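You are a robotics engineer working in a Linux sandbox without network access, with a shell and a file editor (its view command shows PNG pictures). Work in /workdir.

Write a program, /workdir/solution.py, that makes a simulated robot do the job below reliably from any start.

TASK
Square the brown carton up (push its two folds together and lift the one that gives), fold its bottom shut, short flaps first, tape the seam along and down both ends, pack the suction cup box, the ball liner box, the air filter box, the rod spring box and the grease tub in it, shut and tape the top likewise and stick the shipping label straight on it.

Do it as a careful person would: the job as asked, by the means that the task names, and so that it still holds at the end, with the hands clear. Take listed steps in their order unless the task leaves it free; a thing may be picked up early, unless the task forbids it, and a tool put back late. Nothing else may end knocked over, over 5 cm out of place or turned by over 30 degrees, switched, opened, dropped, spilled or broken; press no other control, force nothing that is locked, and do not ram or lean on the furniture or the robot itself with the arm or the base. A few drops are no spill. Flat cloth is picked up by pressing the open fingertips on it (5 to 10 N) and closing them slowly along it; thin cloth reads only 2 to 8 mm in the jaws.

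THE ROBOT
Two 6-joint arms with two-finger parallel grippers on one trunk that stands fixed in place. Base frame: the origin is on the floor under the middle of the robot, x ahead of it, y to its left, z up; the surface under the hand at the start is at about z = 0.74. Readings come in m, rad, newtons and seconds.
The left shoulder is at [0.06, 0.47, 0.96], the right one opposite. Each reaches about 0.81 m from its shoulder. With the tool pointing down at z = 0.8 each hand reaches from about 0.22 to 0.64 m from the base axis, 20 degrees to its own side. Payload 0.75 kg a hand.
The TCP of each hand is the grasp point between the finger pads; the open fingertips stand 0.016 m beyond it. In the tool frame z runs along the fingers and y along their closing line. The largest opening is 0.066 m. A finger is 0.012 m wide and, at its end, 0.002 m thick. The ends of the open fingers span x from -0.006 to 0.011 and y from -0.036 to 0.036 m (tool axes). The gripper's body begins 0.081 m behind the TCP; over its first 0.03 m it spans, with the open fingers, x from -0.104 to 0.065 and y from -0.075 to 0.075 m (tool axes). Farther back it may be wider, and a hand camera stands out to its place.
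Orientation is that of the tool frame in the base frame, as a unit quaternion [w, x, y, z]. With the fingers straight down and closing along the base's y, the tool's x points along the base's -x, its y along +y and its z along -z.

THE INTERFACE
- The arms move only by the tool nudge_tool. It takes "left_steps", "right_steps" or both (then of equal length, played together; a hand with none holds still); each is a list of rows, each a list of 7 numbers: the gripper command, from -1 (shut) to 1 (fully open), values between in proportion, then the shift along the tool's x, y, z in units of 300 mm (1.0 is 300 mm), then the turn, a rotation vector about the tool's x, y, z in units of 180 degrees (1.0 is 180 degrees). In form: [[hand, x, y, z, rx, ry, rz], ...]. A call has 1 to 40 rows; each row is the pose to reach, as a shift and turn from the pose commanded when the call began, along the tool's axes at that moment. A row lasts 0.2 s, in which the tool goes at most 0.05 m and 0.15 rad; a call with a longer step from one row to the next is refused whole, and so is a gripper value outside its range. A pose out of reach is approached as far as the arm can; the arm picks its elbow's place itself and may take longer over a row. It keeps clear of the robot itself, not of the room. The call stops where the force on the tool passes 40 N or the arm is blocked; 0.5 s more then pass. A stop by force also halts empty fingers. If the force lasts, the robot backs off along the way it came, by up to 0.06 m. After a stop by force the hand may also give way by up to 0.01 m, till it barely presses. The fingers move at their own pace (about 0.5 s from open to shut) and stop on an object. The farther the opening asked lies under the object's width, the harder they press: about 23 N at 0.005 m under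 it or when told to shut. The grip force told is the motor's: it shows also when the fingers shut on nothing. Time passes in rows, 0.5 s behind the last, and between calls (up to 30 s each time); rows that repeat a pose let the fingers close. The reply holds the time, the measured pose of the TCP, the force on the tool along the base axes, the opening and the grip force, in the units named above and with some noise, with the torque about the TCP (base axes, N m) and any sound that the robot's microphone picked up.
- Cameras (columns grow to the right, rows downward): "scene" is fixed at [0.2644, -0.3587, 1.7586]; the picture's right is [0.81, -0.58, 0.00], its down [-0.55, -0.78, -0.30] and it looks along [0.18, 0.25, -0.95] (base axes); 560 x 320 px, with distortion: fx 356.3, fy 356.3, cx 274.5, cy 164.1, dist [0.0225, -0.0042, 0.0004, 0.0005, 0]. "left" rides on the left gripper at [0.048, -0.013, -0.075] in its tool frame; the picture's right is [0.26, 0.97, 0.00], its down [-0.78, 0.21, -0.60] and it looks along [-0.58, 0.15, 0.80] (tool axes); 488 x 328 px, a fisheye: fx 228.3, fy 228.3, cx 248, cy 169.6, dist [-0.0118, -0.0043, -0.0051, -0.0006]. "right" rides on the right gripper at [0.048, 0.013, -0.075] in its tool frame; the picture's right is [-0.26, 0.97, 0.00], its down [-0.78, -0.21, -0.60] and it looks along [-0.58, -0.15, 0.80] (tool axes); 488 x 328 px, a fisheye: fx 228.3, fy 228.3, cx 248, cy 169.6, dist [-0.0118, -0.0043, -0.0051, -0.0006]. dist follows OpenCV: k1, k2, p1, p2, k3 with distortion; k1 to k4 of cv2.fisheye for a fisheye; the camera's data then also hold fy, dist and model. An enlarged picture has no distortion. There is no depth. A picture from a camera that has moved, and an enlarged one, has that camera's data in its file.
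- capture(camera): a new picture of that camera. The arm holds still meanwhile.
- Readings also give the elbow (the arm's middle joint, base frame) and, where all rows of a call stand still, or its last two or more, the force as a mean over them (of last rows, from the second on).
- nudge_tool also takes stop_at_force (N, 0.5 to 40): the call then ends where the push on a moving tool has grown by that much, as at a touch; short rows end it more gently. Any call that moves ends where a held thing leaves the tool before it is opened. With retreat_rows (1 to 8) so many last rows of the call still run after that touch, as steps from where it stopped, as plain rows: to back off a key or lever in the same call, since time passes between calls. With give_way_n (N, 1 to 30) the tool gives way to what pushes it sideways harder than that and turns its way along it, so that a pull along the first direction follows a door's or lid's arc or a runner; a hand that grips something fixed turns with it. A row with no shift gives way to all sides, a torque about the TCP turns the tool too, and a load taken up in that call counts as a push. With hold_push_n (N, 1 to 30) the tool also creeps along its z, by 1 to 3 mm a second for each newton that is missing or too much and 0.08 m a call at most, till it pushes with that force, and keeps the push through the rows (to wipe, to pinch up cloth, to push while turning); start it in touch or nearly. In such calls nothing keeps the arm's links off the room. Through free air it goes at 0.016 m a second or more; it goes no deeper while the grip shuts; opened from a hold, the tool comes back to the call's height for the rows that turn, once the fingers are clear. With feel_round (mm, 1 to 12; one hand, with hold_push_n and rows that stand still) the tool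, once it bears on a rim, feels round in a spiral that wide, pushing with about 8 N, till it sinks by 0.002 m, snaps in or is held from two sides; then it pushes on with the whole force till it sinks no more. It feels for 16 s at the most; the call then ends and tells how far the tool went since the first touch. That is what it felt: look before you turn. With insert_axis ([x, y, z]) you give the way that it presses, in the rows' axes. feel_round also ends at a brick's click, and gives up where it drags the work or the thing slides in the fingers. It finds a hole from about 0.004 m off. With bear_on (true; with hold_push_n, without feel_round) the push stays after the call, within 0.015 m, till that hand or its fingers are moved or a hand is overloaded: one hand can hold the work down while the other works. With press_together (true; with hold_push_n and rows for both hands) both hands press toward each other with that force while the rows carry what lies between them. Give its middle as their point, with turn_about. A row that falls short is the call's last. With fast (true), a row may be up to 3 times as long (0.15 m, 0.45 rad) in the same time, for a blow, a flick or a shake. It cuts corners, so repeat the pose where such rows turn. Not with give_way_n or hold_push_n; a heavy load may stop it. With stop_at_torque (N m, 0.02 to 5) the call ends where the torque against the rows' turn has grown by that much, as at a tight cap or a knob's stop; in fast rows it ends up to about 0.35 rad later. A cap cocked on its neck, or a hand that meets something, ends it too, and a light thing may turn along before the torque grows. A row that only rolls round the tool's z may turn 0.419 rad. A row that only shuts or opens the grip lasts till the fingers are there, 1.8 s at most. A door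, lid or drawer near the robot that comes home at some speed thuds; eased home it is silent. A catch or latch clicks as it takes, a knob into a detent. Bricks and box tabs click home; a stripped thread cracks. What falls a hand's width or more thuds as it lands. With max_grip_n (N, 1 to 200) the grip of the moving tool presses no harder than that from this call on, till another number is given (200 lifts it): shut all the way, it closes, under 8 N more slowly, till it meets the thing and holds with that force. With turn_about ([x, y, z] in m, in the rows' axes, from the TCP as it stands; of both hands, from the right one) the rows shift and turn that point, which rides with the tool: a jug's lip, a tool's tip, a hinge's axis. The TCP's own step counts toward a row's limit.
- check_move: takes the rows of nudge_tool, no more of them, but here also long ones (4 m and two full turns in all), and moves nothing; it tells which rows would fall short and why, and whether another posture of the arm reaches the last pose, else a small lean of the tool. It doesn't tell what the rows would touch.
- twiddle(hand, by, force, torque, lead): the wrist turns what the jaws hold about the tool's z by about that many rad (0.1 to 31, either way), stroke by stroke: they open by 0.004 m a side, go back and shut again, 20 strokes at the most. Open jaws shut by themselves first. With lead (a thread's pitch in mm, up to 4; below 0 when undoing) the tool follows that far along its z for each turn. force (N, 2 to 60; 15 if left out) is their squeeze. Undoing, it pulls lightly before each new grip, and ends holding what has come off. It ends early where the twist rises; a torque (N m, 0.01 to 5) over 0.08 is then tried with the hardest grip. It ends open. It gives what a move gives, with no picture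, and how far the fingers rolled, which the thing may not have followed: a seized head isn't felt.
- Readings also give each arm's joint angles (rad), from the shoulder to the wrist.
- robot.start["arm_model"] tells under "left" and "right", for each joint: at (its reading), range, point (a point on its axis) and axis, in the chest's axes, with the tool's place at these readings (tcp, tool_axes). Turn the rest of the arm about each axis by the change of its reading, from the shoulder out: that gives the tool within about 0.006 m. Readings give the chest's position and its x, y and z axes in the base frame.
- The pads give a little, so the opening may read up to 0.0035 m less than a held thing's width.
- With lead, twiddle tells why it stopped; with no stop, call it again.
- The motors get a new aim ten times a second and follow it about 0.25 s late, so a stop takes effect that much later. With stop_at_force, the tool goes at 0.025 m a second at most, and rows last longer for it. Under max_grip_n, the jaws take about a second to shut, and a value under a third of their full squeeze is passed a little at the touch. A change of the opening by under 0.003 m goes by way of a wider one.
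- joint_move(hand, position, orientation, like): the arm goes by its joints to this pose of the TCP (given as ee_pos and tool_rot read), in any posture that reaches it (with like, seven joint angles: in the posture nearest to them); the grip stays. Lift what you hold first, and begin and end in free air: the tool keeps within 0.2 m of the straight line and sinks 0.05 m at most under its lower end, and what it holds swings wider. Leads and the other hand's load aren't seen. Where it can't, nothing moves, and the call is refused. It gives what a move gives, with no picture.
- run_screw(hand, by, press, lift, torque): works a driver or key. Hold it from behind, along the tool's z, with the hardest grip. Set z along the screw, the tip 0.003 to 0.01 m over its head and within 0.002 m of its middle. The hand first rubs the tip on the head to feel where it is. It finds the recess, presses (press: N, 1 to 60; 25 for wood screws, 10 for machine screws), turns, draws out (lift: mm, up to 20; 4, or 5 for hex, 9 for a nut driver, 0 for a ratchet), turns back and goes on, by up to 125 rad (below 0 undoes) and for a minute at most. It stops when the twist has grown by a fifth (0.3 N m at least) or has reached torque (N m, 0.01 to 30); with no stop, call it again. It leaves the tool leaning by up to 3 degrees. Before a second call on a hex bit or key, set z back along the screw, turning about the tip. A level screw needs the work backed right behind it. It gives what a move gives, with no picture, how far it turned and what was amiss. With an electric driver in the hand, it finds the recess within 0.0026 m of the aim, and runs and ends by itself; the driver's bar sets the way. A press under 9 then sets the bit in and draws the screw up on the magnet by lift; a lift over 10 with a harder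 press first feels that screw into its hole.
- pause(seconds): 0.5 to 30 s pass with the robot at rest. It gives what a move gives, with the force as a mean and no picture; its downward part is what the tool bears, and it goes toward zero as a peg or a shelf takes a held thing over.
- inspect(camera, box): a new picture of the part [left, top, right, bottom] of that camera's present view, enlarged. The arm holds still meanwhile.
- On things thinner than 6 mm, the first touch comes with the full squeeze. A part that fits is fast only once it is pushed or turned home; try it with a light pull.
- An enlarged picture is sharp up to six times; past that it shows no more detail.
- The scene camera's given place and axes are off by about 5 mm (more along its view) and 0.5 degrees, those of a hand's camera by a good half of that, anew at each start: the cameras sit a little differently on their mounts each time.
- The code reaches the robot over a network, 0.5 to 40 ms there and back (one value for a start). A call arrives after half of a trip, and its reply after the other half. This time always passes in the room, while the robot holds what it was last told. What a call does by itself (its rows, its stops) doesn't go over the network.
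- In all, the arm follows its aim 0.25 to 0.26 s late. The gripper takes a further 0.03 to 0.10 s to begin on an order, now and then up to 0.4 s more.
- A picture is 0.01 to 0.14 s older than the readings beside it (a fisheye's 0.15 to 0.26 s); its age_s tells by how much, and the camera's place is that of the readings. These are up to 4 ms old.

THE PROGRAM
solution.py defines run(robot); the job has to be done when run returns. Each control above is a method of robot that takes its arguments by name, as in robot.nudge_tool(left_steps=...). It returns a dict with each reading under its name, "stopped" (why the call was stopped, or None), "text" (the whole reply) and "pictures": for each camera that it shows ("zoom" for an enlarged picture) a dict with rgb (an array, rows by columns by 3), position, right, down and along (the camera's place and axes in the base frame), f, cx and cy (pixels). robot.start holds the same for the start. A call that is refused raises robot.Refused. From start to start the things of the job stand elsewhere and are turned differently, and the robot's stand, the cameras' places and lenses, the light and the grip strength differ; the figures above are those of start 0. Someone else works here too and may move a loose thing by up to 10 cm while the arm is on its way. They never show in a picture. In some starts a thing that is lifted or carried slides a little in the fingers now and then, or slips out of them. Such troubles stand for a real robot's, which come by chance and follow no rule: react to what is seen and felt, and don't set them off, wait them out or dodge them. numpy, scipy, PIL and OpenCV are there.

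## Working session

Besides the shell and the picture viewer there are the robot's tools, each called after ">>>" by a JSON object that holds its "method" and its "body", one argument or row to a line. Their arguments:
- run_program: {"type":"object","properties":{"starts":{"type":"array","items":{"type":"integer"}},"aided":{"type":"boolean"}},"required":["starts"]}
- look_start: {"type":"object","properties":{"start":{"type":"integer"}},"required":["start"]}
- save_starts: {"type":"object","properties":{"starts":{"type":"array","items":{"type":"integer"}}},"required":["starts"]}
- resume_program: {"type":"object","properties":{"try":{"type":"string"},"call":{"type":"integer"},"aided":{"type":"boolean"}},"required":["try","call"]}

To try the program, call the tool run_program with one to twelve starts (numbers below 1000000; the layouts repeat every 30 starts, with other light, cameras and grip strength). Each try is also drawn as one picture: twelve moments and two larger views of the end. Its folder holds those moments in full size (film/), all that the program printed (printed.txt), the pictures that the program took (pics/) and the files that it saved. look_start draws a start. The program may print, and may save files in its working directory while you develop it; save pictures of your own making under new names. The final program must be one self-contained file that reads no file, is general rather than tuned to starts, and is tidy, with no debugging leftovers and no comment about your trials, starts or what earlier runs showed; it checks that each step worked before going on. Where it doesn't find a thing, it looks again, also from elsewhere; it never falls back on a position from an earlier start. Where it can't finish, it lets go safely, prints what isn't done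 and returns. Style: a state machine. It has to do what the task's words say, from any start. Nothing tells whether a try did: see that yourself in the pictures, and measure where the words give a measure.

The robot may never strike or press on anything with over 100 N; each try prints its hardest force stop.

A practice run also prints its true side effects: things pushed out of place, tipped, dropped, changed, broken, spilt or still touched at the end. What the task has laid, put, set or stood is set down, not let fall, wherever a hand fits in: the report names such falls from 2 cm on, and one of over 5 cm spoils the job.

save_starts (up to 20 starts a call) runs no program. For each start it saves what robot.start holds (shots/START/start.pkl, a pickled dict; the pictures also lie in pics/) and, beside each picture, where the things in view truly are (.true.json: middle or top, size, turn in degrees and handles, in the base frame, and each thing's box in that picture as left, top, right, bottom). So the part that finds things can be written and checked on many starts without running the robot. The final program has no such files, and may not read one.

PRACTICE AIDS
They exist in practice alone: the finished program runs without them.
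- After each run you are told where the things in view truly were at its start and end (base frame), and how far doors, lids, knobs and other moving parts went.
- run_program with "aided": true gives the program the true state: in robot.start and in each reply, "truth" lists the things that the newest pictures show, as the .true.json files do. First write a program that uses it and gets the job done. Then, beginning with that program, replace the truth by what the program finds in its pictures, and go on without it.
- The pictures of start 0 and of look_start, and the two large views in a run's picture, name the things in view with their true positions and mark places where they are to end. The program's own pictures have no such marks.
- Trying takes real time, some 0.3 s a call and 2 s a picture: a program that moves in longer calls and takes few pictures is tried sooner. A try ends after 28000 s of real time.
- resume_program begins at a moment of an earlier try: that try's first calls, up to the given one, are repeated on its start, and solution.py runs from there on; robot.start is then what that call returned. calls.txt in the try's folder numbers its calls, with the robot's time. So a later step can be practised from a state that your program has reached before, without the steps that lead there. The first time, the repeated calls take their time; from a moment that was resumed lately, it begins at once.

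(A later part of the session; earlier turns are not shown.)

```bash
cd /workdir; for f in s5 s6 gunx e20 e21 c1; do echo "#### $f"; cat dev/$f.py; done
```

```text
#### s5
def shell(x,y,z,d=0.007):
    ax=[np.linspace(a/1000,b/1000,max(2,int(abs(b-a)/1000/d)+1)) for a,b in (x,y,z)]
    P=np.stack(np.meshgrid(*ax,indexing='ij'),-1)
    m=np.ones(P.shape[:3],bool); m[1:-1,1:-1,1:-1]=False
    return P[m]
BODY=np.vstack([shell((-19,19),(-75,75),(-81,-100),0.01),shell((19,62),(-26,26),(-70,-92),0.01),shell((-115,-60),(-25,25),(-92,-140),0.012),shell((-60,-19),(-15,15),(-85,-115),0.015),shell((-30,30),(-32,32),(-100,-230),0.02)])
FINGER=np.vstack([np.array([(x,y,16-61*s) for s in np.linspace(0,1,8) for x in np.linspace(-20*s,8+21*s,3) for y in (6*s,2+22*s)])/1000,shell((-20,29),(6,24),(-45,-81),0.012)])
def hand_points(p,R,g):
    F=FINGER+V(0,g/2,0)
    return p+np.vstack([BODY,F,F*V(1,-1,1)])@R.T
def clearance(P,boxes):
    m=1
    for c,R,h in boxes:
        q=np.abs((P-c)@R)-h
        m=min(m,(np.linalg.norm(np.maximum(q,0),axis=1)+np.minimum(q.max(1),0)).min())
    return m
def carton_boxes(c,t,zc,la=63,sa=0):
    F=np.column_stack([t,-np.cross(t,UP),UP]); B=[]
    for s in (1,-1):
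        B.append((V(s*HL,0,zc-0.05),np.eye(3),V(.002,.083,.052))); B.append((V(0,s*HW,zc-0.05),np.eye(3),V(.118,.002,.052)))
        R=rot(V(1,0,0),-s*la); B.append((V(0,s*HW,zc)+R@V(0,0,.04),R,V(.115,.002,.04)))
        R=rot(V(0,1,0),s*sa); B.append((V(s*HL,0,zc-.003)+R@V(0,0,.04),R,V(.002,.078,.04)))
    return [(c+F@p,F@R,h) for p,R,h in B]
GOODS=[('suction cup box',V(55,55,40),(-72,3,0,22,0)),('ball liner box',V(60,40,30),(60,-27,180,18,10)),('air filter box',V(62,42,40),(-3,29,0,-6,10)),
       ('rod spring box',V(62,40,28),(71,26,180,20,-10)),('grease tub',V(51,51,38),(-8,-28,0,-20,-10))]
def held(c,yaw,size,ly,lx,rise=0.0):
    R=rotz(yaw)@rot(V(1,0,0),lx)@rot(V(0,1,0),ly)@DOWN
    return c*V(1,1,0)+UP*(c[2]+size[2]/2+rise),R
def ease(a,p,R,branch=1):
    qs=[q for q in a.kin.solutions(p,R) if q[4]*branch>0.3]
    if not qs: return None
    q=qs[0]; return min(q[2]-0.45,2.8-abs(q[3]),2.8-abs(q[5]),abs(q[4])-0.3,0.6)
def arm_points(a,q,g,load=None):
    p,R,pts,_=a.kin.chain(q)
    P=[hand_points(p,R,g)[::2]]+[pts[2]+(pts[4]-pts[2])*f+0.035*np.vstack([np.eye(3),-np.eye(3)]) for f in np.linspace(0,1,6)]
    if load is not None: P.append(p+load@R.T)
    return np.vstack(P)
def travel(b,h,p,R,boxes,load=None,branch=1):
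    a=b.arm[h]; q0=a.qd; q1=[q for q in a.kin.solutions(p,R) if q[4]*branch>0][0]
    room=lambda q: clearance(arm_points(a,q,a.grip,load),boxes)
    need=max(0.002,min(0.025,room(q0)-0.004,room(q1)-0.004)); e=V(0,1,0,0,0,0)
    def free(u,v): n=int(np.abs(u-v).max()/0.06)+2; return all(room(u+(v-u)*f)>need for f in np.linspace(0,1,n))
    for d0,d1 in sorted(((x,y) for x in (0,0.15,0.3,0.5,0.7) for y in (0,0.15,0.3,0.5,0.7)),key=sum):
        way=[q0]+[q0-e*d0]*(d0>0)+[q1-e*d1]*(d1>0)+[q1]
        if all(free(u,v) for u,v in zip(way,way[1:])): break
    else: raise Trouble('no way')
    for q in way[1:]: b.jump(h,*a.kin.fk(q),np.sign(q[4]))
def pack(b,c,t,zc,items,fixed):
    b.jump('left',V(0.3,0.3,1.0),tilted(V(-1,1,0),10,V(-1,1,0)))
    yaw0=math.degrees(math.atan2(t[1],t[0])); F=rotz(yaw0)
    for k,(name,size,(x,y,dy,ly,lx)) in enumerate(GOODS):
        size=size/1000; ic,iyaw=items.pop(name)
        solid=[(c+UP*0.83,F,V(0.12,0.085,0.096))]+[(c+UP*0.81,F,V(0.12,0.157,0.07))]
        others=[(p,rotz(w),dict((g[0],g[1]) for g in GOODS)[n]/2000) for n,(p,w) in items.items()]+fixed+carton_boxes(c,t,zc)
        turns=range(0,360,20) if k==4 else range(0,360,90) if k==0 else (0,180)
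        g=min(OPEN,size[1]+0.02)
        def best(h,ic,iyaw,lys,lxs,turns=turns):
            out=[]
            for w in turns:
                for a in lys:
                    for e in lxs:
                        p,R=held(ic,iyaw+w,size,a,e,-0.002)
                        s=[ease(b.arm[h],p+UP*z,R) for z in (0,0.08)]
                        if None in s or min(s)<0: continue
                        cl=clearance(hand_points(p,R,g),others)
                        if cl>0.003: out.append((min(cl,0.02)*50+min(s)-abs(a)/100-abs(e)/30,iyaw+w,a,e))
            return max(out) if out else None
        def take(h,p,R):
            travel(b,h,p+UP*0.08,R,solid+others+[(ic,rotz(iyaw),size/2)]); b.move(**{h:[(p+UP*0.06,R,g),(p+UP*0.02,R)]}); b.settle(h); b.move(**{h:(p,R)},speed=0.05,hold=1); say(b,'at '+name,h)
            b.grip(h,0,4); b.move(**{h:(p+UP*0.07,R)},speed=0.1); say(b,'lifted',h)
        direct=best('right',ic,iyaw,[ly],[0])
        if not direct:
            s,w,a,e=best('left',ic,iyaw,range(-30,31,10),(0,-15,15)); print('left',name,s,w,a,e)
            out=[]
            for X in np.arange(0.28,0.5,0.03):
                for Y in np.arange(-0.04,0.12,0.03):
                    rc=V(X,Y,ic[2])
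                    if clearance(rc[None],others)<0.05: continue
                    for w2 in range(0,360,30):
                        l=best('left',rc,w2,[a],[e],[0]); r=l and best('right',rc,w2,[ly],[0],turns if k<4 else range(0,360,60))
                        if r: out.append((min(l[0],r[0]),X,Y,w2,r))
            s,X,Y,w2,direct=max(out); print('relay',s,X,Y,w2,direct)
            take('left',*held(ic,w,size,a,e,-0.002)); ic=V(X,Y,ic[2])
            p,R=held(ic,w2,size,a,e,-0.002)
            b.glide('left',p+UP*0.07,R); b.move(left=(p+UP*0.01,R),speed=0.08); b.settle('left'); b.move(left=(p,R),speed=0.03,hold=1); b.grip('left',g); b.move(left=(p+UP*0.1,R))
            travel(b,'left',V(0.3,0.3,1.0),tilted(V(-1,1,0),10,V(-1,1,0)),solid+others)
            tt=truth(shot(b,ic),name); print('   relayed',tt['centre'],tt['yaw'],tt['tilt'],'aimed',ic); ic=V(*tt['centre'])
        s,w,a,e=direct
        take('right',*held(ic,w,size,a,e,-0.002))
        load=shell(*[(-x*500,x*500) for x in size],0.02)+V(0,0,0.02)
        pc=c+F@V(x/1000,y/1000,0)+UP*(0.749+size[2]/2)
        p,R=held(pc,yaw0+dy,size,ly,lx,-0.002+abs(sind(lx))*size[1]/2+0.002)
        travel(b,'right',p*V(1,1,0)+UP*0.985,R,solid+others,load); b.move(right=(p+UP*0.08,R)); b.settle('right'); b.move(right=(p+UP*0.03,R),speed=0.06); say(b,'in','right')
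        b.move(right=(p,R),speed=0.03,hold=1); say(b,'down','right'); b.grip('right',min(OPEN,size[1]+0.008)); b.move(right=(p*V(1,1,0)+UP*0.985,R),speed=0.1)
        travel(b,'right',V(0.3,-0.40,1.05),tilted(V(-1,0,0),0,V(-1,0,0)),solid+others)
        r=look(b,half=60,pat='xx'); tt=truth(r,name); k2=T(r,'inside')
        print('   packed',np.round((V(*tt['centre'])-c)@F*1000),tt['yaw']-yaw0,tt['tilt'],'carton',k2 and (k2['top'],k2['yaw']))
        ck(b,c=c,t=t)

def return_flap(b,c,t,zc,a0,c1,t1):
    def pose(c,t,ang,g,back=0.0,press=0.0):
        m=np.cross(t,UP); Q=rot(t,ang)
        return at(c-m*HW+UP*(zc-press)+Q@(UP*(0.045+back)-t*back*0.4),Q@tilted(-t,25,t),g)
    p,R,g=pose(c,t,a0,0.05,0.07); b.jump('right',p+UP*0.04,R); b.move(right=[(p,R,g),pose(c,t,a0,0.05)],speed=0.06,hold=1); b.grip('right',0,4); say(b,'pinch','right'); look(b)
    b.move(right=[pose(c,t,a,0,0,0.003) for a in np.linspace(a0,48,10)],speed=0.06,turn=0.5,hold=1); say(b,'48','right'); look(b)
    b.move(right=[pose(c,t,a,0,0,0.001) for a in (30,15,0)],speed=0.06,turn=0.5)
    ang=math.degrees(math.atan2(np.cross(t,t1)[2],t@t1))
    b.move(right=[pose(c+(c1-c)*f,rotz(ang*f)@t,0,0) for f in np.linspace(0,1,5)],speed=0.06,hold=1); say(b,'dragged','right')
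    b.grip('right',0.04); b.move(right=pose(c1,t1,0,0.04,0.08)); b.jump('right',V(0.3,-0.40,1.05),tilted(V(-1,0,0),0,V(-1,0,0)))
    return look(b)
def fold_short(b,c,t,zr):
    def pose(side,ang,r=0.05,out=0.0):
        o=t*side
        hinge=c+UP*zr+o*0.1135
        along=UP*cosd(ang)-o*sind(ang); normal=o*cosd(ang)+UP*sind(ang)
        m=np.cross(t,UP); z=-unit(UP+o*math.tan(math.radians(np.interp(ang,[0,90,135],[35,30,28] if side>0 else [22,15,12])))-m*(0.12 if side>0 else 0.22))
        R=frame(z,np.cross(z,-m))
        return at(hinge+m*0.015+along*r+normal*(0.005+out),R,0.0)
    for h,s in (('left',1),('right',-1)):
        p,R,g=pose(s,0,0.06,0.02); b.jump(h,p+UP*0.04,R)
    b.move(left=pose(1,0,0.06,0.02),right=pose(-1,0,0.06,0.02)); say(b,'outside')
    def rr(t): return np.interp(t,[0,90,140],[0.06,0.055,0.06])
    for angs in ((0,15,30,45,60,75,90),(105,120,135)):
        b.move(left=[pose(1,t,rr(t)) for t in angs],right=[pose(-1,t,rr(t)) for t in angs],speed=0.05,hold=1); say(b,f'{angs[-1]}'); look(b,pat='top')
    b.move(left=[pose(1,t,0.045) for t in (110,85,60)],right=[pose(-1,t,0.045) for t in (110,85,60)],speed=0.04)
    (pl,Rl),(pr,Rr)=b.arm['left'].goal,b.arm['right'].goal
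    b.move(left=(pl+UP*0.06+t*0.1,Rl),right=(pr+UP*0.09-t*0.02,Rr))
    b.jump('right',V(0.3,-0.40,1.05),tilted(V(-1,0,0),0,V(-1,0,0)))
    return look(b)
def where(r,c,t):
    k=T(r,'inside')
    if not k: print('   no inside'); return c,t
    print('   inside',k['top'],k['yaw']); return V(*k['top'][:2],0),axis_t(-k['yaw']%180)

def gather(b,c,t,zc):
    m=np.cross(t,UP)
    def pose(side,ang,r,gap=0.0):
        o=m*side
        R=tilted(unit(o*0.35+t),np.interp(ang,[-50,30],[66,55]),t) if side>0 else tilted(o,np.interp(ang,[-60,0],[28,22]),o)
        return at(flap_point(c+t*(0.085 if side>0 else 0.065),o,HW,zc,ang,r,gap),R,0.0 if side>0 else OPEN)
    for h,s in (('left',1),('right',-1)):
        p,R,g=pose(s,-85,0.105); b.jump(h,p+UP*0.10,R)
    b.move(left=pose(1,-85,0.105),right=pose(-1,-85,0.105),speed=0.08); say(b,'outside')
    for angs in ((-80,-65,-50),(-35,-20,-5),(10,25),(45,)):
        rr=lambda a: np.interp(a,[-80,-50,0],[0.08,0.065,0.055])
        b.move(left=[pose(1,a,rr(a)) for a in angs],right=[pose(-1,a,rr(a)) for a in angs],speed=0.04,hold=1); say(b,f'{angs[-1]}'); look(b,pat='top',half=65)
    b.move(left=[pose(1,a,0.055) for a in (25,0,-25)],right=[pose(-1,a,0.055) for a in (25,0,-25)],speed=0.04)
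    (pl,Rl),(pr,Rr)=b.arm['left'].goal,b.arm['right'].goal
    b.move(left=(pl+UP*0.10+V(0,0.12,0),Rl),right=(pr+UP*0.10,Rr)); b.jump('right',V(0.3,-0.40,1.05),tilted(V(-1,0,0),0,V(-1,0,0))); return look(b)
#### s6
def gun_pick(b):
    G=V(0.434,-0.486,0.769); u=rotz(10)@V(1,0,0); v=np.cross(UP,u)
    k=[t for t in shot(b,G)['truth'] if 'gun' in t['name']]; print(k)
    if k: G=V(*k[0]['centre']); u=rotz(k[0]['yaw'])@V(1,0,0); v=np.cross(UP,u)
    RC=G+u*0.034+v*0.0077
    R=tilted(-u,10,u); p=RC-u*0.08-v*0.027; p[2]=0.769
    b.jump('right',p+UP*0.14,R)
    b.move(right=[(p+UP*0.08,R,0.05),(p+UP*0.02,R)]); b.move(right=(p,R),speed=0.04); b.settle('right'); say(b,'at','right')
    b.grip('right',0.0,4); say(b,'grip','right')
    F=RC+u*0.118-v*0.027; F[2]=0.743
    def arc(a): return (F+rot(v,a)@(p-F),rotz(a/4)@tilted(-u,max(0,10-a/3),u))
    b.move(right=[arc(a) for a in (10,20,30,40,50,60)],speed=0.08,hold=1); say(b,'arc','right')
    b.move(right=(V(0.42,-0.46,1.10),rotz(40)@tilted(-u,0,u)),speed=0.1); say(b,'up','right')
def tape(b,c,t,zc):
    m=np.cross(t,UP); E,r=0.1185,0.0123
    def roller(al,z,g,y=0): return gun_pose(c+t*al+m*y+UP*(zc+z),gun_axes(t,g))
    def go(tag,keys,speed=0.02,pic=True):
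        b.move(right=[roller(*x) for x in keys],speed=speed,turn=0.4,hold=1); gunsay(b,c,t,zc,tag,pic=pic,P=c+UP*zc)
    b.glide('right',*roller(-0.17,0.06,10),turn=0.5); b.settle('right')
    go('beside',[(-0.17,0.02,18),(-0.16,-0.058,12)],speed=0.1)
    go('on',[(-E-r+0.035,-0.058,12,0.004)],speed=0.04)
    go('far',[(-E-r+0.035,-0.04,18,0.004),(-E-r+0.035,-0.004,18,0.004)],speed=0.012)
    go('edge',[(-E-r+0.02,0.002,16),(-E+0.004,r-0.008,13),(-E+0.02,r-0.008,12)],speed=0.012)
    go('top',[(-0.04,r-0.008,12)])
    d=m*cosd(40)+t*sind(40); Rh=tilted(d,55,d)
    def hold(h): return at(c+t*0.0+m*0.05+UP*(zc+h),Rh,0.0)
    p,R=b.arm['left'].goal
    b.move(left=[(p+UP*0.05,R),(p+UP*0.08+t*0.05+m*0.12,R)],speed=0.08)
    b.jump('left',*above(hold(0.05),0.03)[:2]); b.move(left=hold(0.02)); b.move(left=hold(-0.025),speed=0.03,hold=1)
    go('top2',[(0.04,r-0.008,28),(E-0.005,r-0.008,46)])
    go('past',[(E+0.01,r-0.008,50),(E+0.04,0.004,70),(E+0.038,-0.003,82)],speed=0.03)
    go('on',[(E+r-0.02,-0.003,82)],speed=0.03)
    go('near',[(E+r-0.02,-0.058,82)],speed=0.012)
    go('off',[(E+r+0.008,-0.058,82),(E+0.035,0.0,70),(E+0.04,0.06,55)],speed=0.05)
    go('up',[(0,0.13,20),(-0.15,0.15,10)],speed=0.1)
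#### gunx
def gunsay(b,c,t,zc,tag,half=60,P=None,pic=True):
    say(b,tag,'right')
    p,R=b.arm['right'].pose
    m=np.cross(t,UP); G=R@frame(V(sind(DROOP),0,-cosd(DROOP)),V(0,-1,0)).T; r=p-G@GRIP_IN_GUN-c
    print('     roller',np.round(V(r@t,r@m,r[2]-zc)*1000),'T',b.arm['right'].torque,end=' ')
    if pic:
        x=shot(b,c+UP*0.93 if P is None else P,half)
        for k in x['truth']:
            if k['name']=='brown carton inside': print('carton',k['top'],k['yaw'],end=' ')
            if 'gun' in k['name']: print('gun in tool',np.round(R.T@(V(*k['centre'])-p),3),k['yaw'],k['tilt'],end=' ')
    print([l for l in b.last['text'].split('\n') if 'sound' in l or 'hear' in l])
def gun_back(b):
    G=V(0.434,-0.486,0.769); u=rotz(10)@V(1,0,0); v=np.cross(UP,u)
    RC=G+u*0.034+v*0.0077
    R=tilted(-u,10,u); p=RC-u*0.08-v*0.027; p[2]=0.769
    b.glide('right',V(0.42,-0.46,1.10),rotz(40)@tilted(-u,0,u))
    F=RC+u*0.118-v*0.027; F[2]=0.743
    def arc(a): return (F+rot(v,a)@(p-F),rotz(max(0,a-40)/2)@tilted(-u,10,u))
    b.move(right=arc(50)); b.move(right=[arc(k) for k in (45,40,30,20,10,5,0)],speed=0.06,hold=1)
    b.grip('right',0.05); b.move(right=(p+UP*0.15,R))
def see_far(b,c,t,zc):
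    m=np.cross(t,UP); P=c-t*0.1185+UP*(zc-0.03)
    b.jump('right',V(0.4,-0.40,1.0),tilted(V(-1,0,0),0,V(-1,0,0))); b.grip('right',OPEN)
    b.jump('right',*view(b,'right',P-t*0.07-m*0.14+UP*0.12,P))
    zoom(b,'right',P,70)
def see_near(b,c,t,zc):
    m=np.cross(t,UP); P=c+t*0.1185+UP*(zc-0.03)
    p,R=b.arm['left'].goal
    b.move(left=(p+UP*0.1,R,OPEN))
    b.jump('left',*view(b,'left',P+t*0.12+m*0.05+UP*0.12,P))
    zoom(b,'left',P,70)
#### e20
def run(robot):
    quiet(); b,x=resume(robot,'059',580)
    a=b.arm['right']; p0,R0=a.cmd
    for X,Y in ((0.10,-0.15),(0.16,-0.15),(0.19,-0.15),(0.22,-0.15),(0.0,0.0)):
        rows=[[1,*(R0.T@(V(X,Y,z)-p0)/0.3).tolist(),0,0,0] for z in np.r_[1.0,np.arange(0.90,0.76,-0.01)]]
        print(X,Y,b.robot.check_move(right_steps=rows)['text'][:230].replace('\n',' '))
    P=V(0.533,0.14,0.815); d=V(1,0,0)
    def hold(P,d,pitch,g): return at(P,frame(d*cosd(pitch)-UP*sind(pitch),-UP),g)
    def lk(P=P,h=45):
        r=shot(b,P,h); print('   ',[t for t in r['truth'] if 'shipping' in t['name']])
        zoom(b,'right',P,50)
    b.jump('right',*view(b,'right',V(0.50,-0.17,0.97),V(0.5,0.1,0.85)))
    p,R,g=hold(P-d*0.05+UP*0.01,d,25,0.03); b.jump('left',p+UP*0.15,R,-1); b.move(left=(p,R,g)); b.settle('left')
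    b.move(left=hold(P+d*0.012,d,25,0.03),speed=0.04); b.settle('left'); say(b,'at','left'); lk(); b.robot.capture(camera='left')
    b.grip('left',0,4); say(b,'grip','left'); lk()
    ck(b)
    b.move(left=hold(P-d*0.04+UP*0.01,d,25,0),speed=0.03,hold=1); say(b,'pull','left'); lk()
    b.move(left=hold(P-d*0.11+UP*0.03,d,25,0),speed=0.04,hold=1); say(b,'pull','left'); lk(P-d*0.05)
    b.move(left=hold(P-d*0.11+UP*0.15,d,25,0),speed=0.08,hold=1); say(b,'up','left'); lk(P-d*0.05+UP*0.1); b.robot.capture(camera='left')
    ck(b)
#### e21
def run(robot):
    quiet(); b,x=resume(robot,'060',614)
    c,t=V(0.343,-0.045,0),axis_t(76); m=np.cross(t,UP); zc=0.846
    S=c+m*0.038+UP*zc
    def hold(al,z,g,pitch=27): return at(S+t*al+UP*z,frame(-t*cosd(pitch)-UP*sind(pitch),-UP),g)
    def lk(tag,side=False):
        r=shot(b,S,45); k=[k for k in r['truth'] if 'shipping' in k['name']]
        print('   ',tag,[(np.round([(V(*k['centre'])-c)@t*1000,(V(*k['centre'])-c)@m*1000]),k['centre'][2],k['yaw'],k['tilt'],k['foot_top_z']) for k in k],[l for l in b.last['text'].split('\n') if 'heard' in l])
        if side: zoom(b,'right',S,50)
    b.jump('right',V(0.35,-0.35,1.05),tilted(V(-1,0,0),0,V(-1,0,0)))
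    b.jump('right',*view(b,'right',S+V(0.0,-0.2,0.16),S))
    b.glide('left',*hold(0.024,0.11,0)[:2]); b.move(left=hold(0.024,0.075,0)); b.settle('left'); say(b,'over','left'); lk('over',True)
    b.move(left=[hold(0.026,0.058,0),hold(0.037,0.035,0)],speed=0.03,hold=1); lk('touch',True)
    b.move(left=[hold(0.043,0.013,0)],speed=0.03,hold=1); say(b,'laid','left'); lk('laid',True)
    ck(b)
    R=tilted(-t,25,-t)
    def tips(al,z): return at(S+t*al+UP*z,R,0.04)
    b.jump('right',*tips(-0.04,0.08)[:2]); b.move(right=tips(-0.04,0.02)); b.move(right=tips(-0.04,-0.008),speed=0.03,hold=1); say(b,'press','right')
    b.move(right=tips(-0.005,-0.008),speed=0.03,hold=1); say(b,'wipe','right'); lk('wiped')
    b.move(left=hold(0.043,0.015,0.008),hold=2); b.move(left=hold(0.075,0.025,0.008),speed=0.03,hold=1); lk('let go')
    b.move(left=hold(0.13,0.16,0.008)); lk('away')
    b.move(right=tips(0.05,-0.008),speed=0.03,hold=1); say(b,'wipe','right'); b.move(right=tips(0.05,0.08))
    b.jump('right',*view(b,'right',S+V(0.0,-0.2,0.12),S)); lk('end',True)
#### c1
def run(robot):
    quiet(); t0=time.time(); print('wall',t0); R=Rec(robot); A=Arms(R)
    cam=R.start['pictures']['scene']; eye=cam['position']
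    obst=[PLATFORM,block((0.2,1),(-1,1),(0,0.82)),block((0,1),(-0.9,-0.66),(0,2)),block((0.66,1),(-0.5,0.1),(0,0.86)),block((0.76,1),(-0.5,0.1),(0,1.0))]
    def go(h,q,ob=obst):
        for w in A.route(h,q,ob): A.swing(h,w)
    def post(h,p,Rm): return max(A[h].kin.postures(p,Rm),key=lambda q:q[4])
    park={'left':post('left',V(0.25,0.62,1.0),leaning(AHEAD,0,-heading(40))),'right':post('right',V(0.22,-0.47,1.08),leaning(AHEAD,-10,-AHEAD))}
    for h in HANDS: go(h,park[h])
    def zoom(P,half):
        d=P-eye; u=cam['cx']+cam['f']*(d@cam['right'])/(d@cam['along']); v=cam['cy']+cam['f']*(d@cam['down'])/(d@cam['along']); half=half*cam['f']/norm(d)
        return R.inspect(camera='scene',box=[int(max(0,u-half*1.75)),int(max(0,v-half)),int(min(560,u+half*1.75)),int(min(320,v+half))])
    th={t['name']:t for t in R.capture(camera='scene')['truth']}
    for P,hf in ((V(0.42,-0.2,0.75),0.25),(V(0.42,0.12,0.76),0.17),(V(0.62,0.12,0.8),0.1),(V(0.47,-0.48,0.78),0.17)):
        th.update({t['name']:t for t in zoom(P,hf)['truth']})
    things=[]
    for n,t in th.items():
        if t.get('size') and t.get('centre') and len(t['size'])==3 and 'leaflet' not in n:
            c=V(*t['centre']); hs=V(*t['size'])/2
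            if n=='brown carton': c=c+heading(t['yaw'])*0.08; c[2]=0.746; hs=V(0.2,0.135,0.006)
            things.append(Box(c,rotz(t['yaw']),hs))
    things+=[block((0.28,0.66),(-0.66,-0.42),(0,0.80)),PLATFORM,block((0,1),(-0.9,-0.66),(0,2)),block((0.62,1),(-0.5,0.1),(0,0.80)),block((0.70,1),(-0.5,0.1),(0,0.9))]
    S=Solids(things); rng=np.random.default_rng(1)
    for h in HANDS:
        a=A[h]; poses=[]
        while len(poses)<10:
            P=V(rng.uniform(0.33,0.55),rng.uniform(-0.15,0.12) if h=='left' else rng.uniform(-0.38,-0.02),rng.uniform(0.86,0.97))
            az=bearing(a.kin.shoulder-P)+rng.uniform(-80,80); Rm=leaning(heading(az),rng.uniform(35,70),heading(az))@rotz(rng.choice([0,180])+rng.uniform(-35,35))
            qs=a.kin.postures(*tip_at(P,Rm))
            if not qs: continue
            q=min(qs,key=lambda q:abs(q[3]))
            if a.kin.slack(q)<0.15 or abs(q[4])<0.25 or q[2]<0.6 or Solids(obst).gap(a.points(q))<0.03: continue
            tips=np.array([P+Rm@V(0,s*0.034,-z) for s in(1,-1) for z in (0,0.02)])
            if Solids(placed(PALM,*tip_at(P,Rm))+a.boxes(q)[-2:]).hide(tips,eye,0.012).any(): continue
            poses.append((q,P))
        while poses:
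            poses.sort(key=lambda x:-np.abs(x[0]-a.aim).sum()); q,P=poses.pop()
            go(h,q); zoom(P,0.075); print(R.n,'pose',h,q)
            if len(poses)%3==0: R.capture(camera=h)
        A.grip(h,0,3); n=0
        while n<5:
            P=V(rng.uniform(0.36,0.6),rng.uniform(-0.1,0.2) if h=='left' else rng.uniform(-0.42,0.05),TABLE)
            az=bearing(a.kin.shoulder-P)+rng.uniform(-120,120); Rm=leaning(heading(az),rng.uniform(0,40),heading(az))@rotz(rng.uniform(-180,180))
            qs=a.kin.postures(*tip_at(P+UP*0.1,Rm))
            if not qs: continue
            q=max(qs,key=lambda q:q[4]); w=a.follow([tip_at(P-UP*0.02,Rm)],q)
            if not w or min(a.kin.slack(q),a.kin.slack(w[0]))<0.1 or q[4]<0.35 or q[2]<0.6: continue
            if min(S.gap(hand_points(*tip_at(P+UP*z,Rm),0)) for z in (0,0.03,0.06))<0.022: continue
            n+=1
            try:
                go(h,q); A.move(**{h:tip_at(P+UP*0.025,Rm)})
                for d in np.arange(0.0,0.04,0.008):
                    A.move(**{h:tip_at(P-UP*d,Rm)},speed=0.03,hold=1); print(R.n,'touch',h,n,d,a.tip,a.lag*1000,a.force)
                    if a.lag[2]>0.008: break
                zoom(P,0.06)
            except Trouble as e: print(e)
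            A.move(**{h:tip_at(P+UP*0.12,Rm)})
        A.grip(h,OPEN,3); go(h,park[h])
    print('wall',time.time(),time.time()-t0)
```

```bash
cd /workdir; for f in e10 e11 e12 e13 e14 e15 e16 e17 e18 e19; do echo "#### $f"; cat dev/$f.py; done
```

```text
#### e10
def gun(b,half=70,cams=('left',)):
    p,R=b.arm['right'].pose
    rs=[shot(b,p+R[:,2]*0.08-UP*0.05,half)]+[b.robot.capture(camera=c) for c in cams]
    t=[t for x in rs for t in x['truth'] if 'gun' in t['name'] or 'tape' in t['name']]
    print('   gun',[(t['name'],t.get('centre'),t.get('yaw'),t.get('tilt'),t.get('foot_top_z')) for t in t[:2]],'in tool',np.round(R.T@(V(*t[0]['centre'])-p),3) if t else None,'T',b.arm['right'].torque)
    tell(rs[0],'inside')
def run(robot):
    b,x=resume(robot,'039',98)
    c,t=V(0.406,-0.111,0),rotz(-40)@V(-1,0,0); zc=0.924
    G=V(0.434,-0.486,0.769); u=rotz(10)@V(1,0,0); v=np.cross(UP,u)
    RC=G+u*0.034+v*0.0077
    R=tilted(-u,10,u); p=RC-u*0.08-v*0.027; p[2]=0.769
    b.move(right=(V(0.33,-0.42,1.03),b.arm['right'].goal[1]))
    b.glide('right',p+UP*0.12,R)
    b.move(right=[(p+UP*0.08,R,0.05),(p+UP*0.02,R)]); b.move(right=(p,R),speed=0.04); b.settle('right'); say(b,'at','right')
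    b.grip('right',0.0,4); say(b,'grip','right')
    F=RC+u*0.118-v*0.027; F[2]=0.743
    def arc(a): return (F+rot(v,a)@(p-F),rotz(a/4)@tilted(-u,max(0,10-a/3),u))
    b.move(right=[arc(a) for a in (10,20,30,40,50,60)],speed=0.08,hold=1); say(b,'arc','right')
    b.move(right=(V(0.42,-0.46,1.10),rotz(40)@tilted(-u,0,u)),speed=0.1); say(b,'up','right'); gun(b,cams=())
    def roller(al,z,g): return gun_pose(c+t*al+UP*(zc+z),gun_axes(t,g))
    b.glide('right',*roller(-0.17,0.06,10),turn=0.5); b.settle('right'); say(b,'hover','right'); gun(b,cams=('left','right'))
    b.robot.inspect(camera='left',box=[170,60,330,200])
    b.move(right=roller(-0.16,-0.035,8),speed=0.06,hold=1); b.settle('right'); say(b,'beside','right'); gun(b)
    ck(b,c=c,t=t)
#### e11
def gun(b,c,t,zc,half=60,cams=('left',),P=None):
    p,R=b.arm['right'].pose
    rs=[shot(b,c+UP*0.93 if P is None else P,half)]+[b.robot.capture(camera=k) for k in cams]
    g=[k for x in rs for k in x['truth'] if 'gun' in k['name']]
    o=[(k['name'],k.get('centre'),k.get('size')) for x in rs[:1] for k in x['truth'] if 'tape' in k['name'] and 'gun' not in k['name']]
    k=[k for x in rs for k in x['truth'] if k['name']=='brown carton inside']
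    if k: print('   carton',k[0]['top'],k[0]['yaw'],o,end=' ')
    m=np.cross(t,UP); G=R@frame(V(sind(DROOP),0,-cosd(DROOP)),V(0,-1,0)).T; r=p-G@GRIP_IN_GUN-c
    print('roller',np.round(V(r@t,r@m,r[2]-zc)*1000),end=' ')
    if g: g=g[0]; print('gun in tool',np.round(R.T@(V(*g['centre'])-p),3),g['yaw'],g['tilt'],g['foot_top_z'],'T',b.arm['right'].torque)
def run(robot):
    b,x=resume(robot,'040',117)
    c,t=x['c'],x['t']; zc=0.924; m=np.cross(t,UP)
    def roller(al,z,g): return gun_pose(c+t*al+UP*(zc+z),gun_axes(t,g))
    E,r=0.1185,0.0123
    def go(tag,keys,speed=0.03,**k):
        b.move(right=[roller(*x) for x in keys],speed=speed,hold=1); say(b,tag,'right'); print(b.last['text'][-200:] if 'sound' in b.last['text'] else '',end=''); gun(b,c,t,zc,**k)
    go('wall',[(-E-r-0.012,-0.04,8),(-E-r+0.012,-0.04,8)],cams=())
    go('up',[(-E-r+0.012,-0.002,8)],cams=())
    go('edge',[(-E-(r-0.008)*cosd(a)+0.004*cosd(a),(r-0.008)*sind(a),8) for a in (30,60,90)]+[(-E+0.01,r-0.008,9)],cams=())
    go('top',[(-0.04,r-0.008,12)])
    ck(b,c=c,t=t)
    d=m*cosd(30)+t*sind(30); Rh=tilted(d,55,d)
    def hold(h): return at(c+t*0.02+m*0.055+UP*(zc+h),Rh,0.0)
    p,R=b.arm['left'].goal
    b.move(left=[(p+UP*0.04,R),(p+UP*0.07+t*0.05+m*0.12,R)],speed=0.08); gun(b,c,t,zc,cams=())
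    b.jump('left',*above(hold(0.05),0.03)[:2]); b.move(left=hold(0.02)); b.move(left=hold(-0.02),speed=0.03,hold=1); say(b,'hold'); gun(b,c,t,zc)
    ck(b,c=c,t=t)
    go('top2',[(0.04,r-0.008,28)])
    go('top3',[(E-0.005,r-0.008,46)])
    ck(b,c=c,t=t)
#### e12
def gun(b,c,t,zc,half=60,cams=('left',),P=None):
    p,R=b.arm['right'].pose
    rs=[shot(b,c+UP*0.93 if P is None else P,half)]+[b.robot.capture(camera=k) for k in cams]
    g=[k for x in rs for k in x['truth'] if 'gun' in k['name']]
    o=[(k['name'],k.get('centre'),k.get('size')) for x in rs[:1] for k in x['truth'] if 'tape' in k['name'] and 'gun' not in k['name']]
    k=[k for x in rs for k in x['truth'] if k['name']=='brown carton inside']
    if k: print('   carton',k[0]['top'],k[0]['yaw'],o,end=' ')
    m=np.cross(t,UP); G=R@frame(V(sind(DROOP),0,-cosd(DROOP)),V(0,-1,0)).T; r=p-G@GRIP_IN_GUN-c
    print('roller',np.round(V(r@t,r@m,r[2]-zc)*1000),end=' ')
    if g: g=g[0]; print('gun in tool',np.round(R.T@(V(*g['centre'])-p),3),g['yaw'],g['tilt'],g['foot_top_z'],'T',b.arm['right'].torque)
def view(b,h,eye,target,up=UP):
    """tool pose that puts the hand's camera at eye, looking at target"""
    sg=1 if h=='left' else -1
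    C=np.column_stack([V(0.26*sg,0.97,0),V(-0.78,0.21*sg,-0.60),V(-0.58,0.15*sg,0.80)]); U,_,Wt=np.linalg.svd(C); C=U@Wt
    z=unit(target-eye); x=unit(np.cross(z,up)); R=np.column_stack([x,np.cross(z,x),z])@C.T
    return eye-R@CAM_AT[h],R
def zoom(b,h,P,half=50):
    c=b.robot.capture(camera=h)['pictures'][h]; u,v=project(c,P)
    return b.robot.inspect(camera=h,box=[int(max(0,u-half*1.5)),int(max(0,v-half)),int(min(488,u+half*1.5)),int(min(328,v+half))])
def run(robot):
    b,x=resume(robot,'044',148)
    c,t=x['c'],x['t']; zc=0.924; m=np.cross(t,UP)
    def roller(al,z,g): return gun_pose(c+t*al+UP*(zc+z),gun_axes(t,g))
    E,r=0.1185,0.0123
    P=c+t*E+UP*(zc-0.03)
    def go(tag,keys,speed=0.03,**k):
        b.move(right=[roller(*x) for x in keys],speed=speed,turn=0.3,hold=1); say(b,tag,'right'); gun(b,c,t,zc,P=c+t*0.1+UP*0.9,half=45,cams=()); zoom(b,'left',P,45)
    p,R=b.arm['left'].goal
    Rv=tilted(m*cosd(20)+t*sind(20),50,m)
    b.move(left=[(p+UP*0.04,R),(p+UP*0.04+m*0.06,R)]); b.move(left=[(c+t*0.15+m*0.17+UP*0.93,Rv,OPEN),(c+t*0.135+m*0.105+UP*0.875,Rv)]); say(b,'eye'); zoom(b,'left',P,45)
    for g in (42,34,26): go(f'cut{g}',[(E+r-0.004,-0.06,g)])
    go('off',[(E+r+0.012,-0.065,30)])
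    go('off2',[(E+r+0.04,-0.05,35)])
#### e13
def run(robot):
    b,x=resume(robot,'047',181)
    c,t=x['c'],x['t']; zc=0.924; m=np.cross(t,UP)
    b.move(left=(V(0.3,0.2,1.05),b.arm['left'].goal[1],OPEN))
    P=c-t*0.1185+UP*(zc-0.03)
    b.jump('right',V(0.4,-0.40,1.0),tilted(V(-1,0,0),0,V(-1,0,0))); b.grip('right',OPEN)
    b.jump('right',*view(b,'right',P-t*0.06-m*0.14+UP*0.12,P))
    zoom(b,'right',P,60)
#### e14
def run(robot):
    quiet(); b,x=resume(robot,'049',162)
    c,t=x['c'],x['t']; zc=0.924; m=np.cross(t,UP)
    def roller(al,z,g,y=0): return gun_pose(c+t*al+m*y+UP*(zc+z),gun_axes(t,g))
    E,r=0.1185,0.0123
    def go(tag,keys,speed=0.04,quiet=False,pic=False,**k):
        b.move(right=[roller(*x) for x in keys],speed=speed,turn=0.4,hold=1)
        if not quiet or 'heard' in b.last['text']: gunsay(b,c,t,zc,tag,pic=pic)
        return b.last['text'].count('heard')
    go('beside',[(-0.17,0.02,18),(-0.16,-0.065,12)],speed=0.1,quiet=True)
    go('on',[(-E-r+0.035,-0.065,12,0.004)],pic=True)
    for z in np.arange(-0.057,0.006,0.007): go(f'far {z:.3f}',[(-E-r+0.035,z,np.interp(z,[-0.065,-0.04],[12,18]),0.004)])
    go('off',[(-E-r-0.02,0.0,18)],pic=True); go('away',[(-E-r-0.05,0.11,10)],speed=0.1)
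    d=m*cosd(30)+t*sind(30); Rh=tilted(d,55,d)
    def hold(h): return at(c+t*0.0+m*0.05+UP*(zc+h),Rh,0.0)
    p,R=b.arm['left'].goal
    b.move(left=[(p+UP*0.05,R),(p+UP*0.08+t*0.05+m*0.12,R)],speed=0.08)
    b.jump('left',*above(hold(0.05),0.03)[:2]); b.move(left=hold(0.02)); b.move(left=hold(-0.025),speed=0.03,hold=1)
    go('over',[(0,0.08,25),(E+0.05,0.05,50),(E+0.04,-0.005,82)],speed=0.1,pic=True)
    ck(b,c=c,t=t); print()
    for dd in (0.012,0.024):
        go('on',[(E+r+0.01,-0.003,82),(E+r-dd,-0.003,82)])
        for z in np.arange(-0.012,-0.07,-0.008): go(f'near {dd} {z:.3f}',[(E+r-dd,z,82)])
        go('off',[(E+r+0.015,z,82)],pic=True)
    go('up',[(E+0.07,0.06,60),(0,0.1,20),(-0.15,0.1,10)],speed=0.1); see_near(b,c,t,zc)
    gun_back(b); see_far(b,c,t,zc)
#### e15
def run(robot):
    quiet(); b,x=rejoin(robot,'052',184,222)
    b.jump('left',V(0.3,0.2,1.05),tilted(V(-1,1,0),10,V(-1,1,0))); b.jump('right',V(0.4,-0.42,1.1),tilted(V(-1,0,0),10,V(-1,0,0)))
    r=turn_over(b,V(0.405,-0.114,0),38,V(0.41,-0.16,0),45)
    c,yaw=V(0.41,-0.16,0),-45
    k=T(r,'inside')
    if k: c=V(*k['top'][:2],0); print(k)
    ck(b,c=c)
    spread(b,c,axis_t(45)); ck(b,c=c)
#### e16
def run(robot):
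    quiet(); b,x=resume(robot,'054',261)
    c,t=V(0.437,-0.173,0),axis_t(51)
    items={'suction cup box':(V(0.324,0.103,0.76),-176),'ball liner box':(V(0.295,0.19,0.755),-90),'air filter box':(V(0.44,0.096,0.76),127+90),'rod spring box':(V(0.471,0.218,0.754),67+90),'grease tub':(V(0.386,0.185,0.759),0)}
    items['ball liner box']=(V(0.295,0.19,0.755),0)
    fixed=[(V(0.64,0.14,0.77),np.eye(3),V(0.07,0.06,0.045))]
    pack(b,c,t,0.847,items,fixed)
    c,t=where(look(b),c,t); c,t=where(gather(b,c,t,0.847),c,t); ck(b,c=c,t=t)
    yaw_carton(b,c,t,V(0.41,-0.11,0),axis_t(42),0.927); b.jump('right',V(0.3,-0.40,1.05),tilted(V(-1,0,0),0,V(-1,0,0))); c,t=where(look(b),V(0.41,-0.11,0),axis_t(42)); ck(b,c=c,t=t)
    r=fold_short(b,c,t,0.843); c,t=where(r,c,t); ck(b,c=c,t=t)
#### e17
def run(robot):
    quiet(); b,x=resume(robot,'056',458); c,t=x['c'],x['t']; zc=0.846
    yaw_carton(b,c,t,V(0.41,-0.11,0),axis_t(34),0.927); b.jump('right',V(0.3,-0.40,1.05),tilted(V(-1,0,0),0,V(-1,0,0))); c,t=where(look(b),V(0.41,-0.11,0),axis_t(35))
    c1,yaw=long_flaps(b,c,t,zc,-16); c,t=c1,axis_t(-yaw%180); print(c,yaw); zc=0.848
    b.move(left=straddle(c,t,zc,0.05,0.03),speed=0.03); ck(b,c=c,t=t)
    gun_pick(b); c,t=where(look(b),c,t); ck(b,c=c,t=t)
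    tape(b,c,t,zc); see_near(b,c,t,zc); gun_back(b); see_far(b,c,t,zc)
    b.jump('right',V(0.3,-0.40,1.05),tilted(V(-1,0,0),0,V(-1,0,0))); b.jump('left',V(0.3,0.3,1.0),tilted(V(-1,1,0),10,V(-1,1,0)))
    c,t=where(look(b),c,t); ck(b,c=c,t=t)
#### e18
def run(robot):
    quiet(); b=mkbot(robot)
    P=V(0.57,0.14,0.80)
    b.jump('right',V(0.3,-0.40,1.05),tilted(V(-1,0,0),0,V(-1,0,0)))
    b.jump('left',V(0.3,0.3,1.0),tilted(V(-1,1,0),10,V(-1,1,0)))
    r=shot(b,P,30); print([t for t in r['truth'] if 'label' in t['name']])
    for eye in (V(0.50,0.33,0.90),V(0.40,0.22,0.89)):
        try:
            b.jump('left',*view(b,'left',eye,P)); r=zoom(b,'left',P,80); print([t for t in r['truth'] if 'label' in t['name']])
        except Trouble as e: print(e)
    shot(b,V(0.7,-0.2,0.85),50)
#### e19
def run(robot):
    global DROOP,GRIP_IN_GUN
    quiet(); b,x=resume(robot,'057',520); c,t=x['c'],x['t']; zc=0.848
    # drag back under the pressing hand
    p,R=b.arm['left'].goal; c1,t1=V(0.405,-0.11,0),axis_t(35); ang=12
    b.move(left=[(c+(c1-c)*f+rotz(ang*f)@(p-c),rotz(ang*f)@R) for f in np.linspace(0,1.15,6)],speed=0.03,hold=1); c,t=where(look(b),c1,t1)
    DROOP=41; b.glide('right',*gun_pose(c-t*0.17+UP*(zc+0.06),gun_axes(t,10))); b.settle('right')
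    for d in (50,):
        DROOP=d; GRIP_IN_GUN=V(-0.200,0.036,-0.002)
        b.move(right=gun_pose(c-t*0.17+UP*(zc+0.06),gun_axes(t,10))); b.settle('right'); gunsay(b,c,t,zc,'hover'); b.robot.capture(camera='right'); b.robot.capture(camera='left')
    tape(b,c,t,zc); see_near(b,c,t,zc); gun_back(b); see_far(b,c,t,zc)
    b.jump('right',V(0.3,-0.40,1.05),tilted(V(-1,0,0),0,V(-1,0,0))); b.jump('left',V(0.3,0.3,1.0),tilted(V(-1,1,0),10,V(-1,1,0)))
    c,t=where(look(b),c,t); ck(b,c=c,t=t)
    P=V(0.533,0.14,0.815); d=V(1,0,0)
    z=d*cosd(25)-UP*sind(25); R=frame(z,-UP)
    print([q.round(2) for q in b.arm['left'].kin.solutions(*at(P,R))])
```

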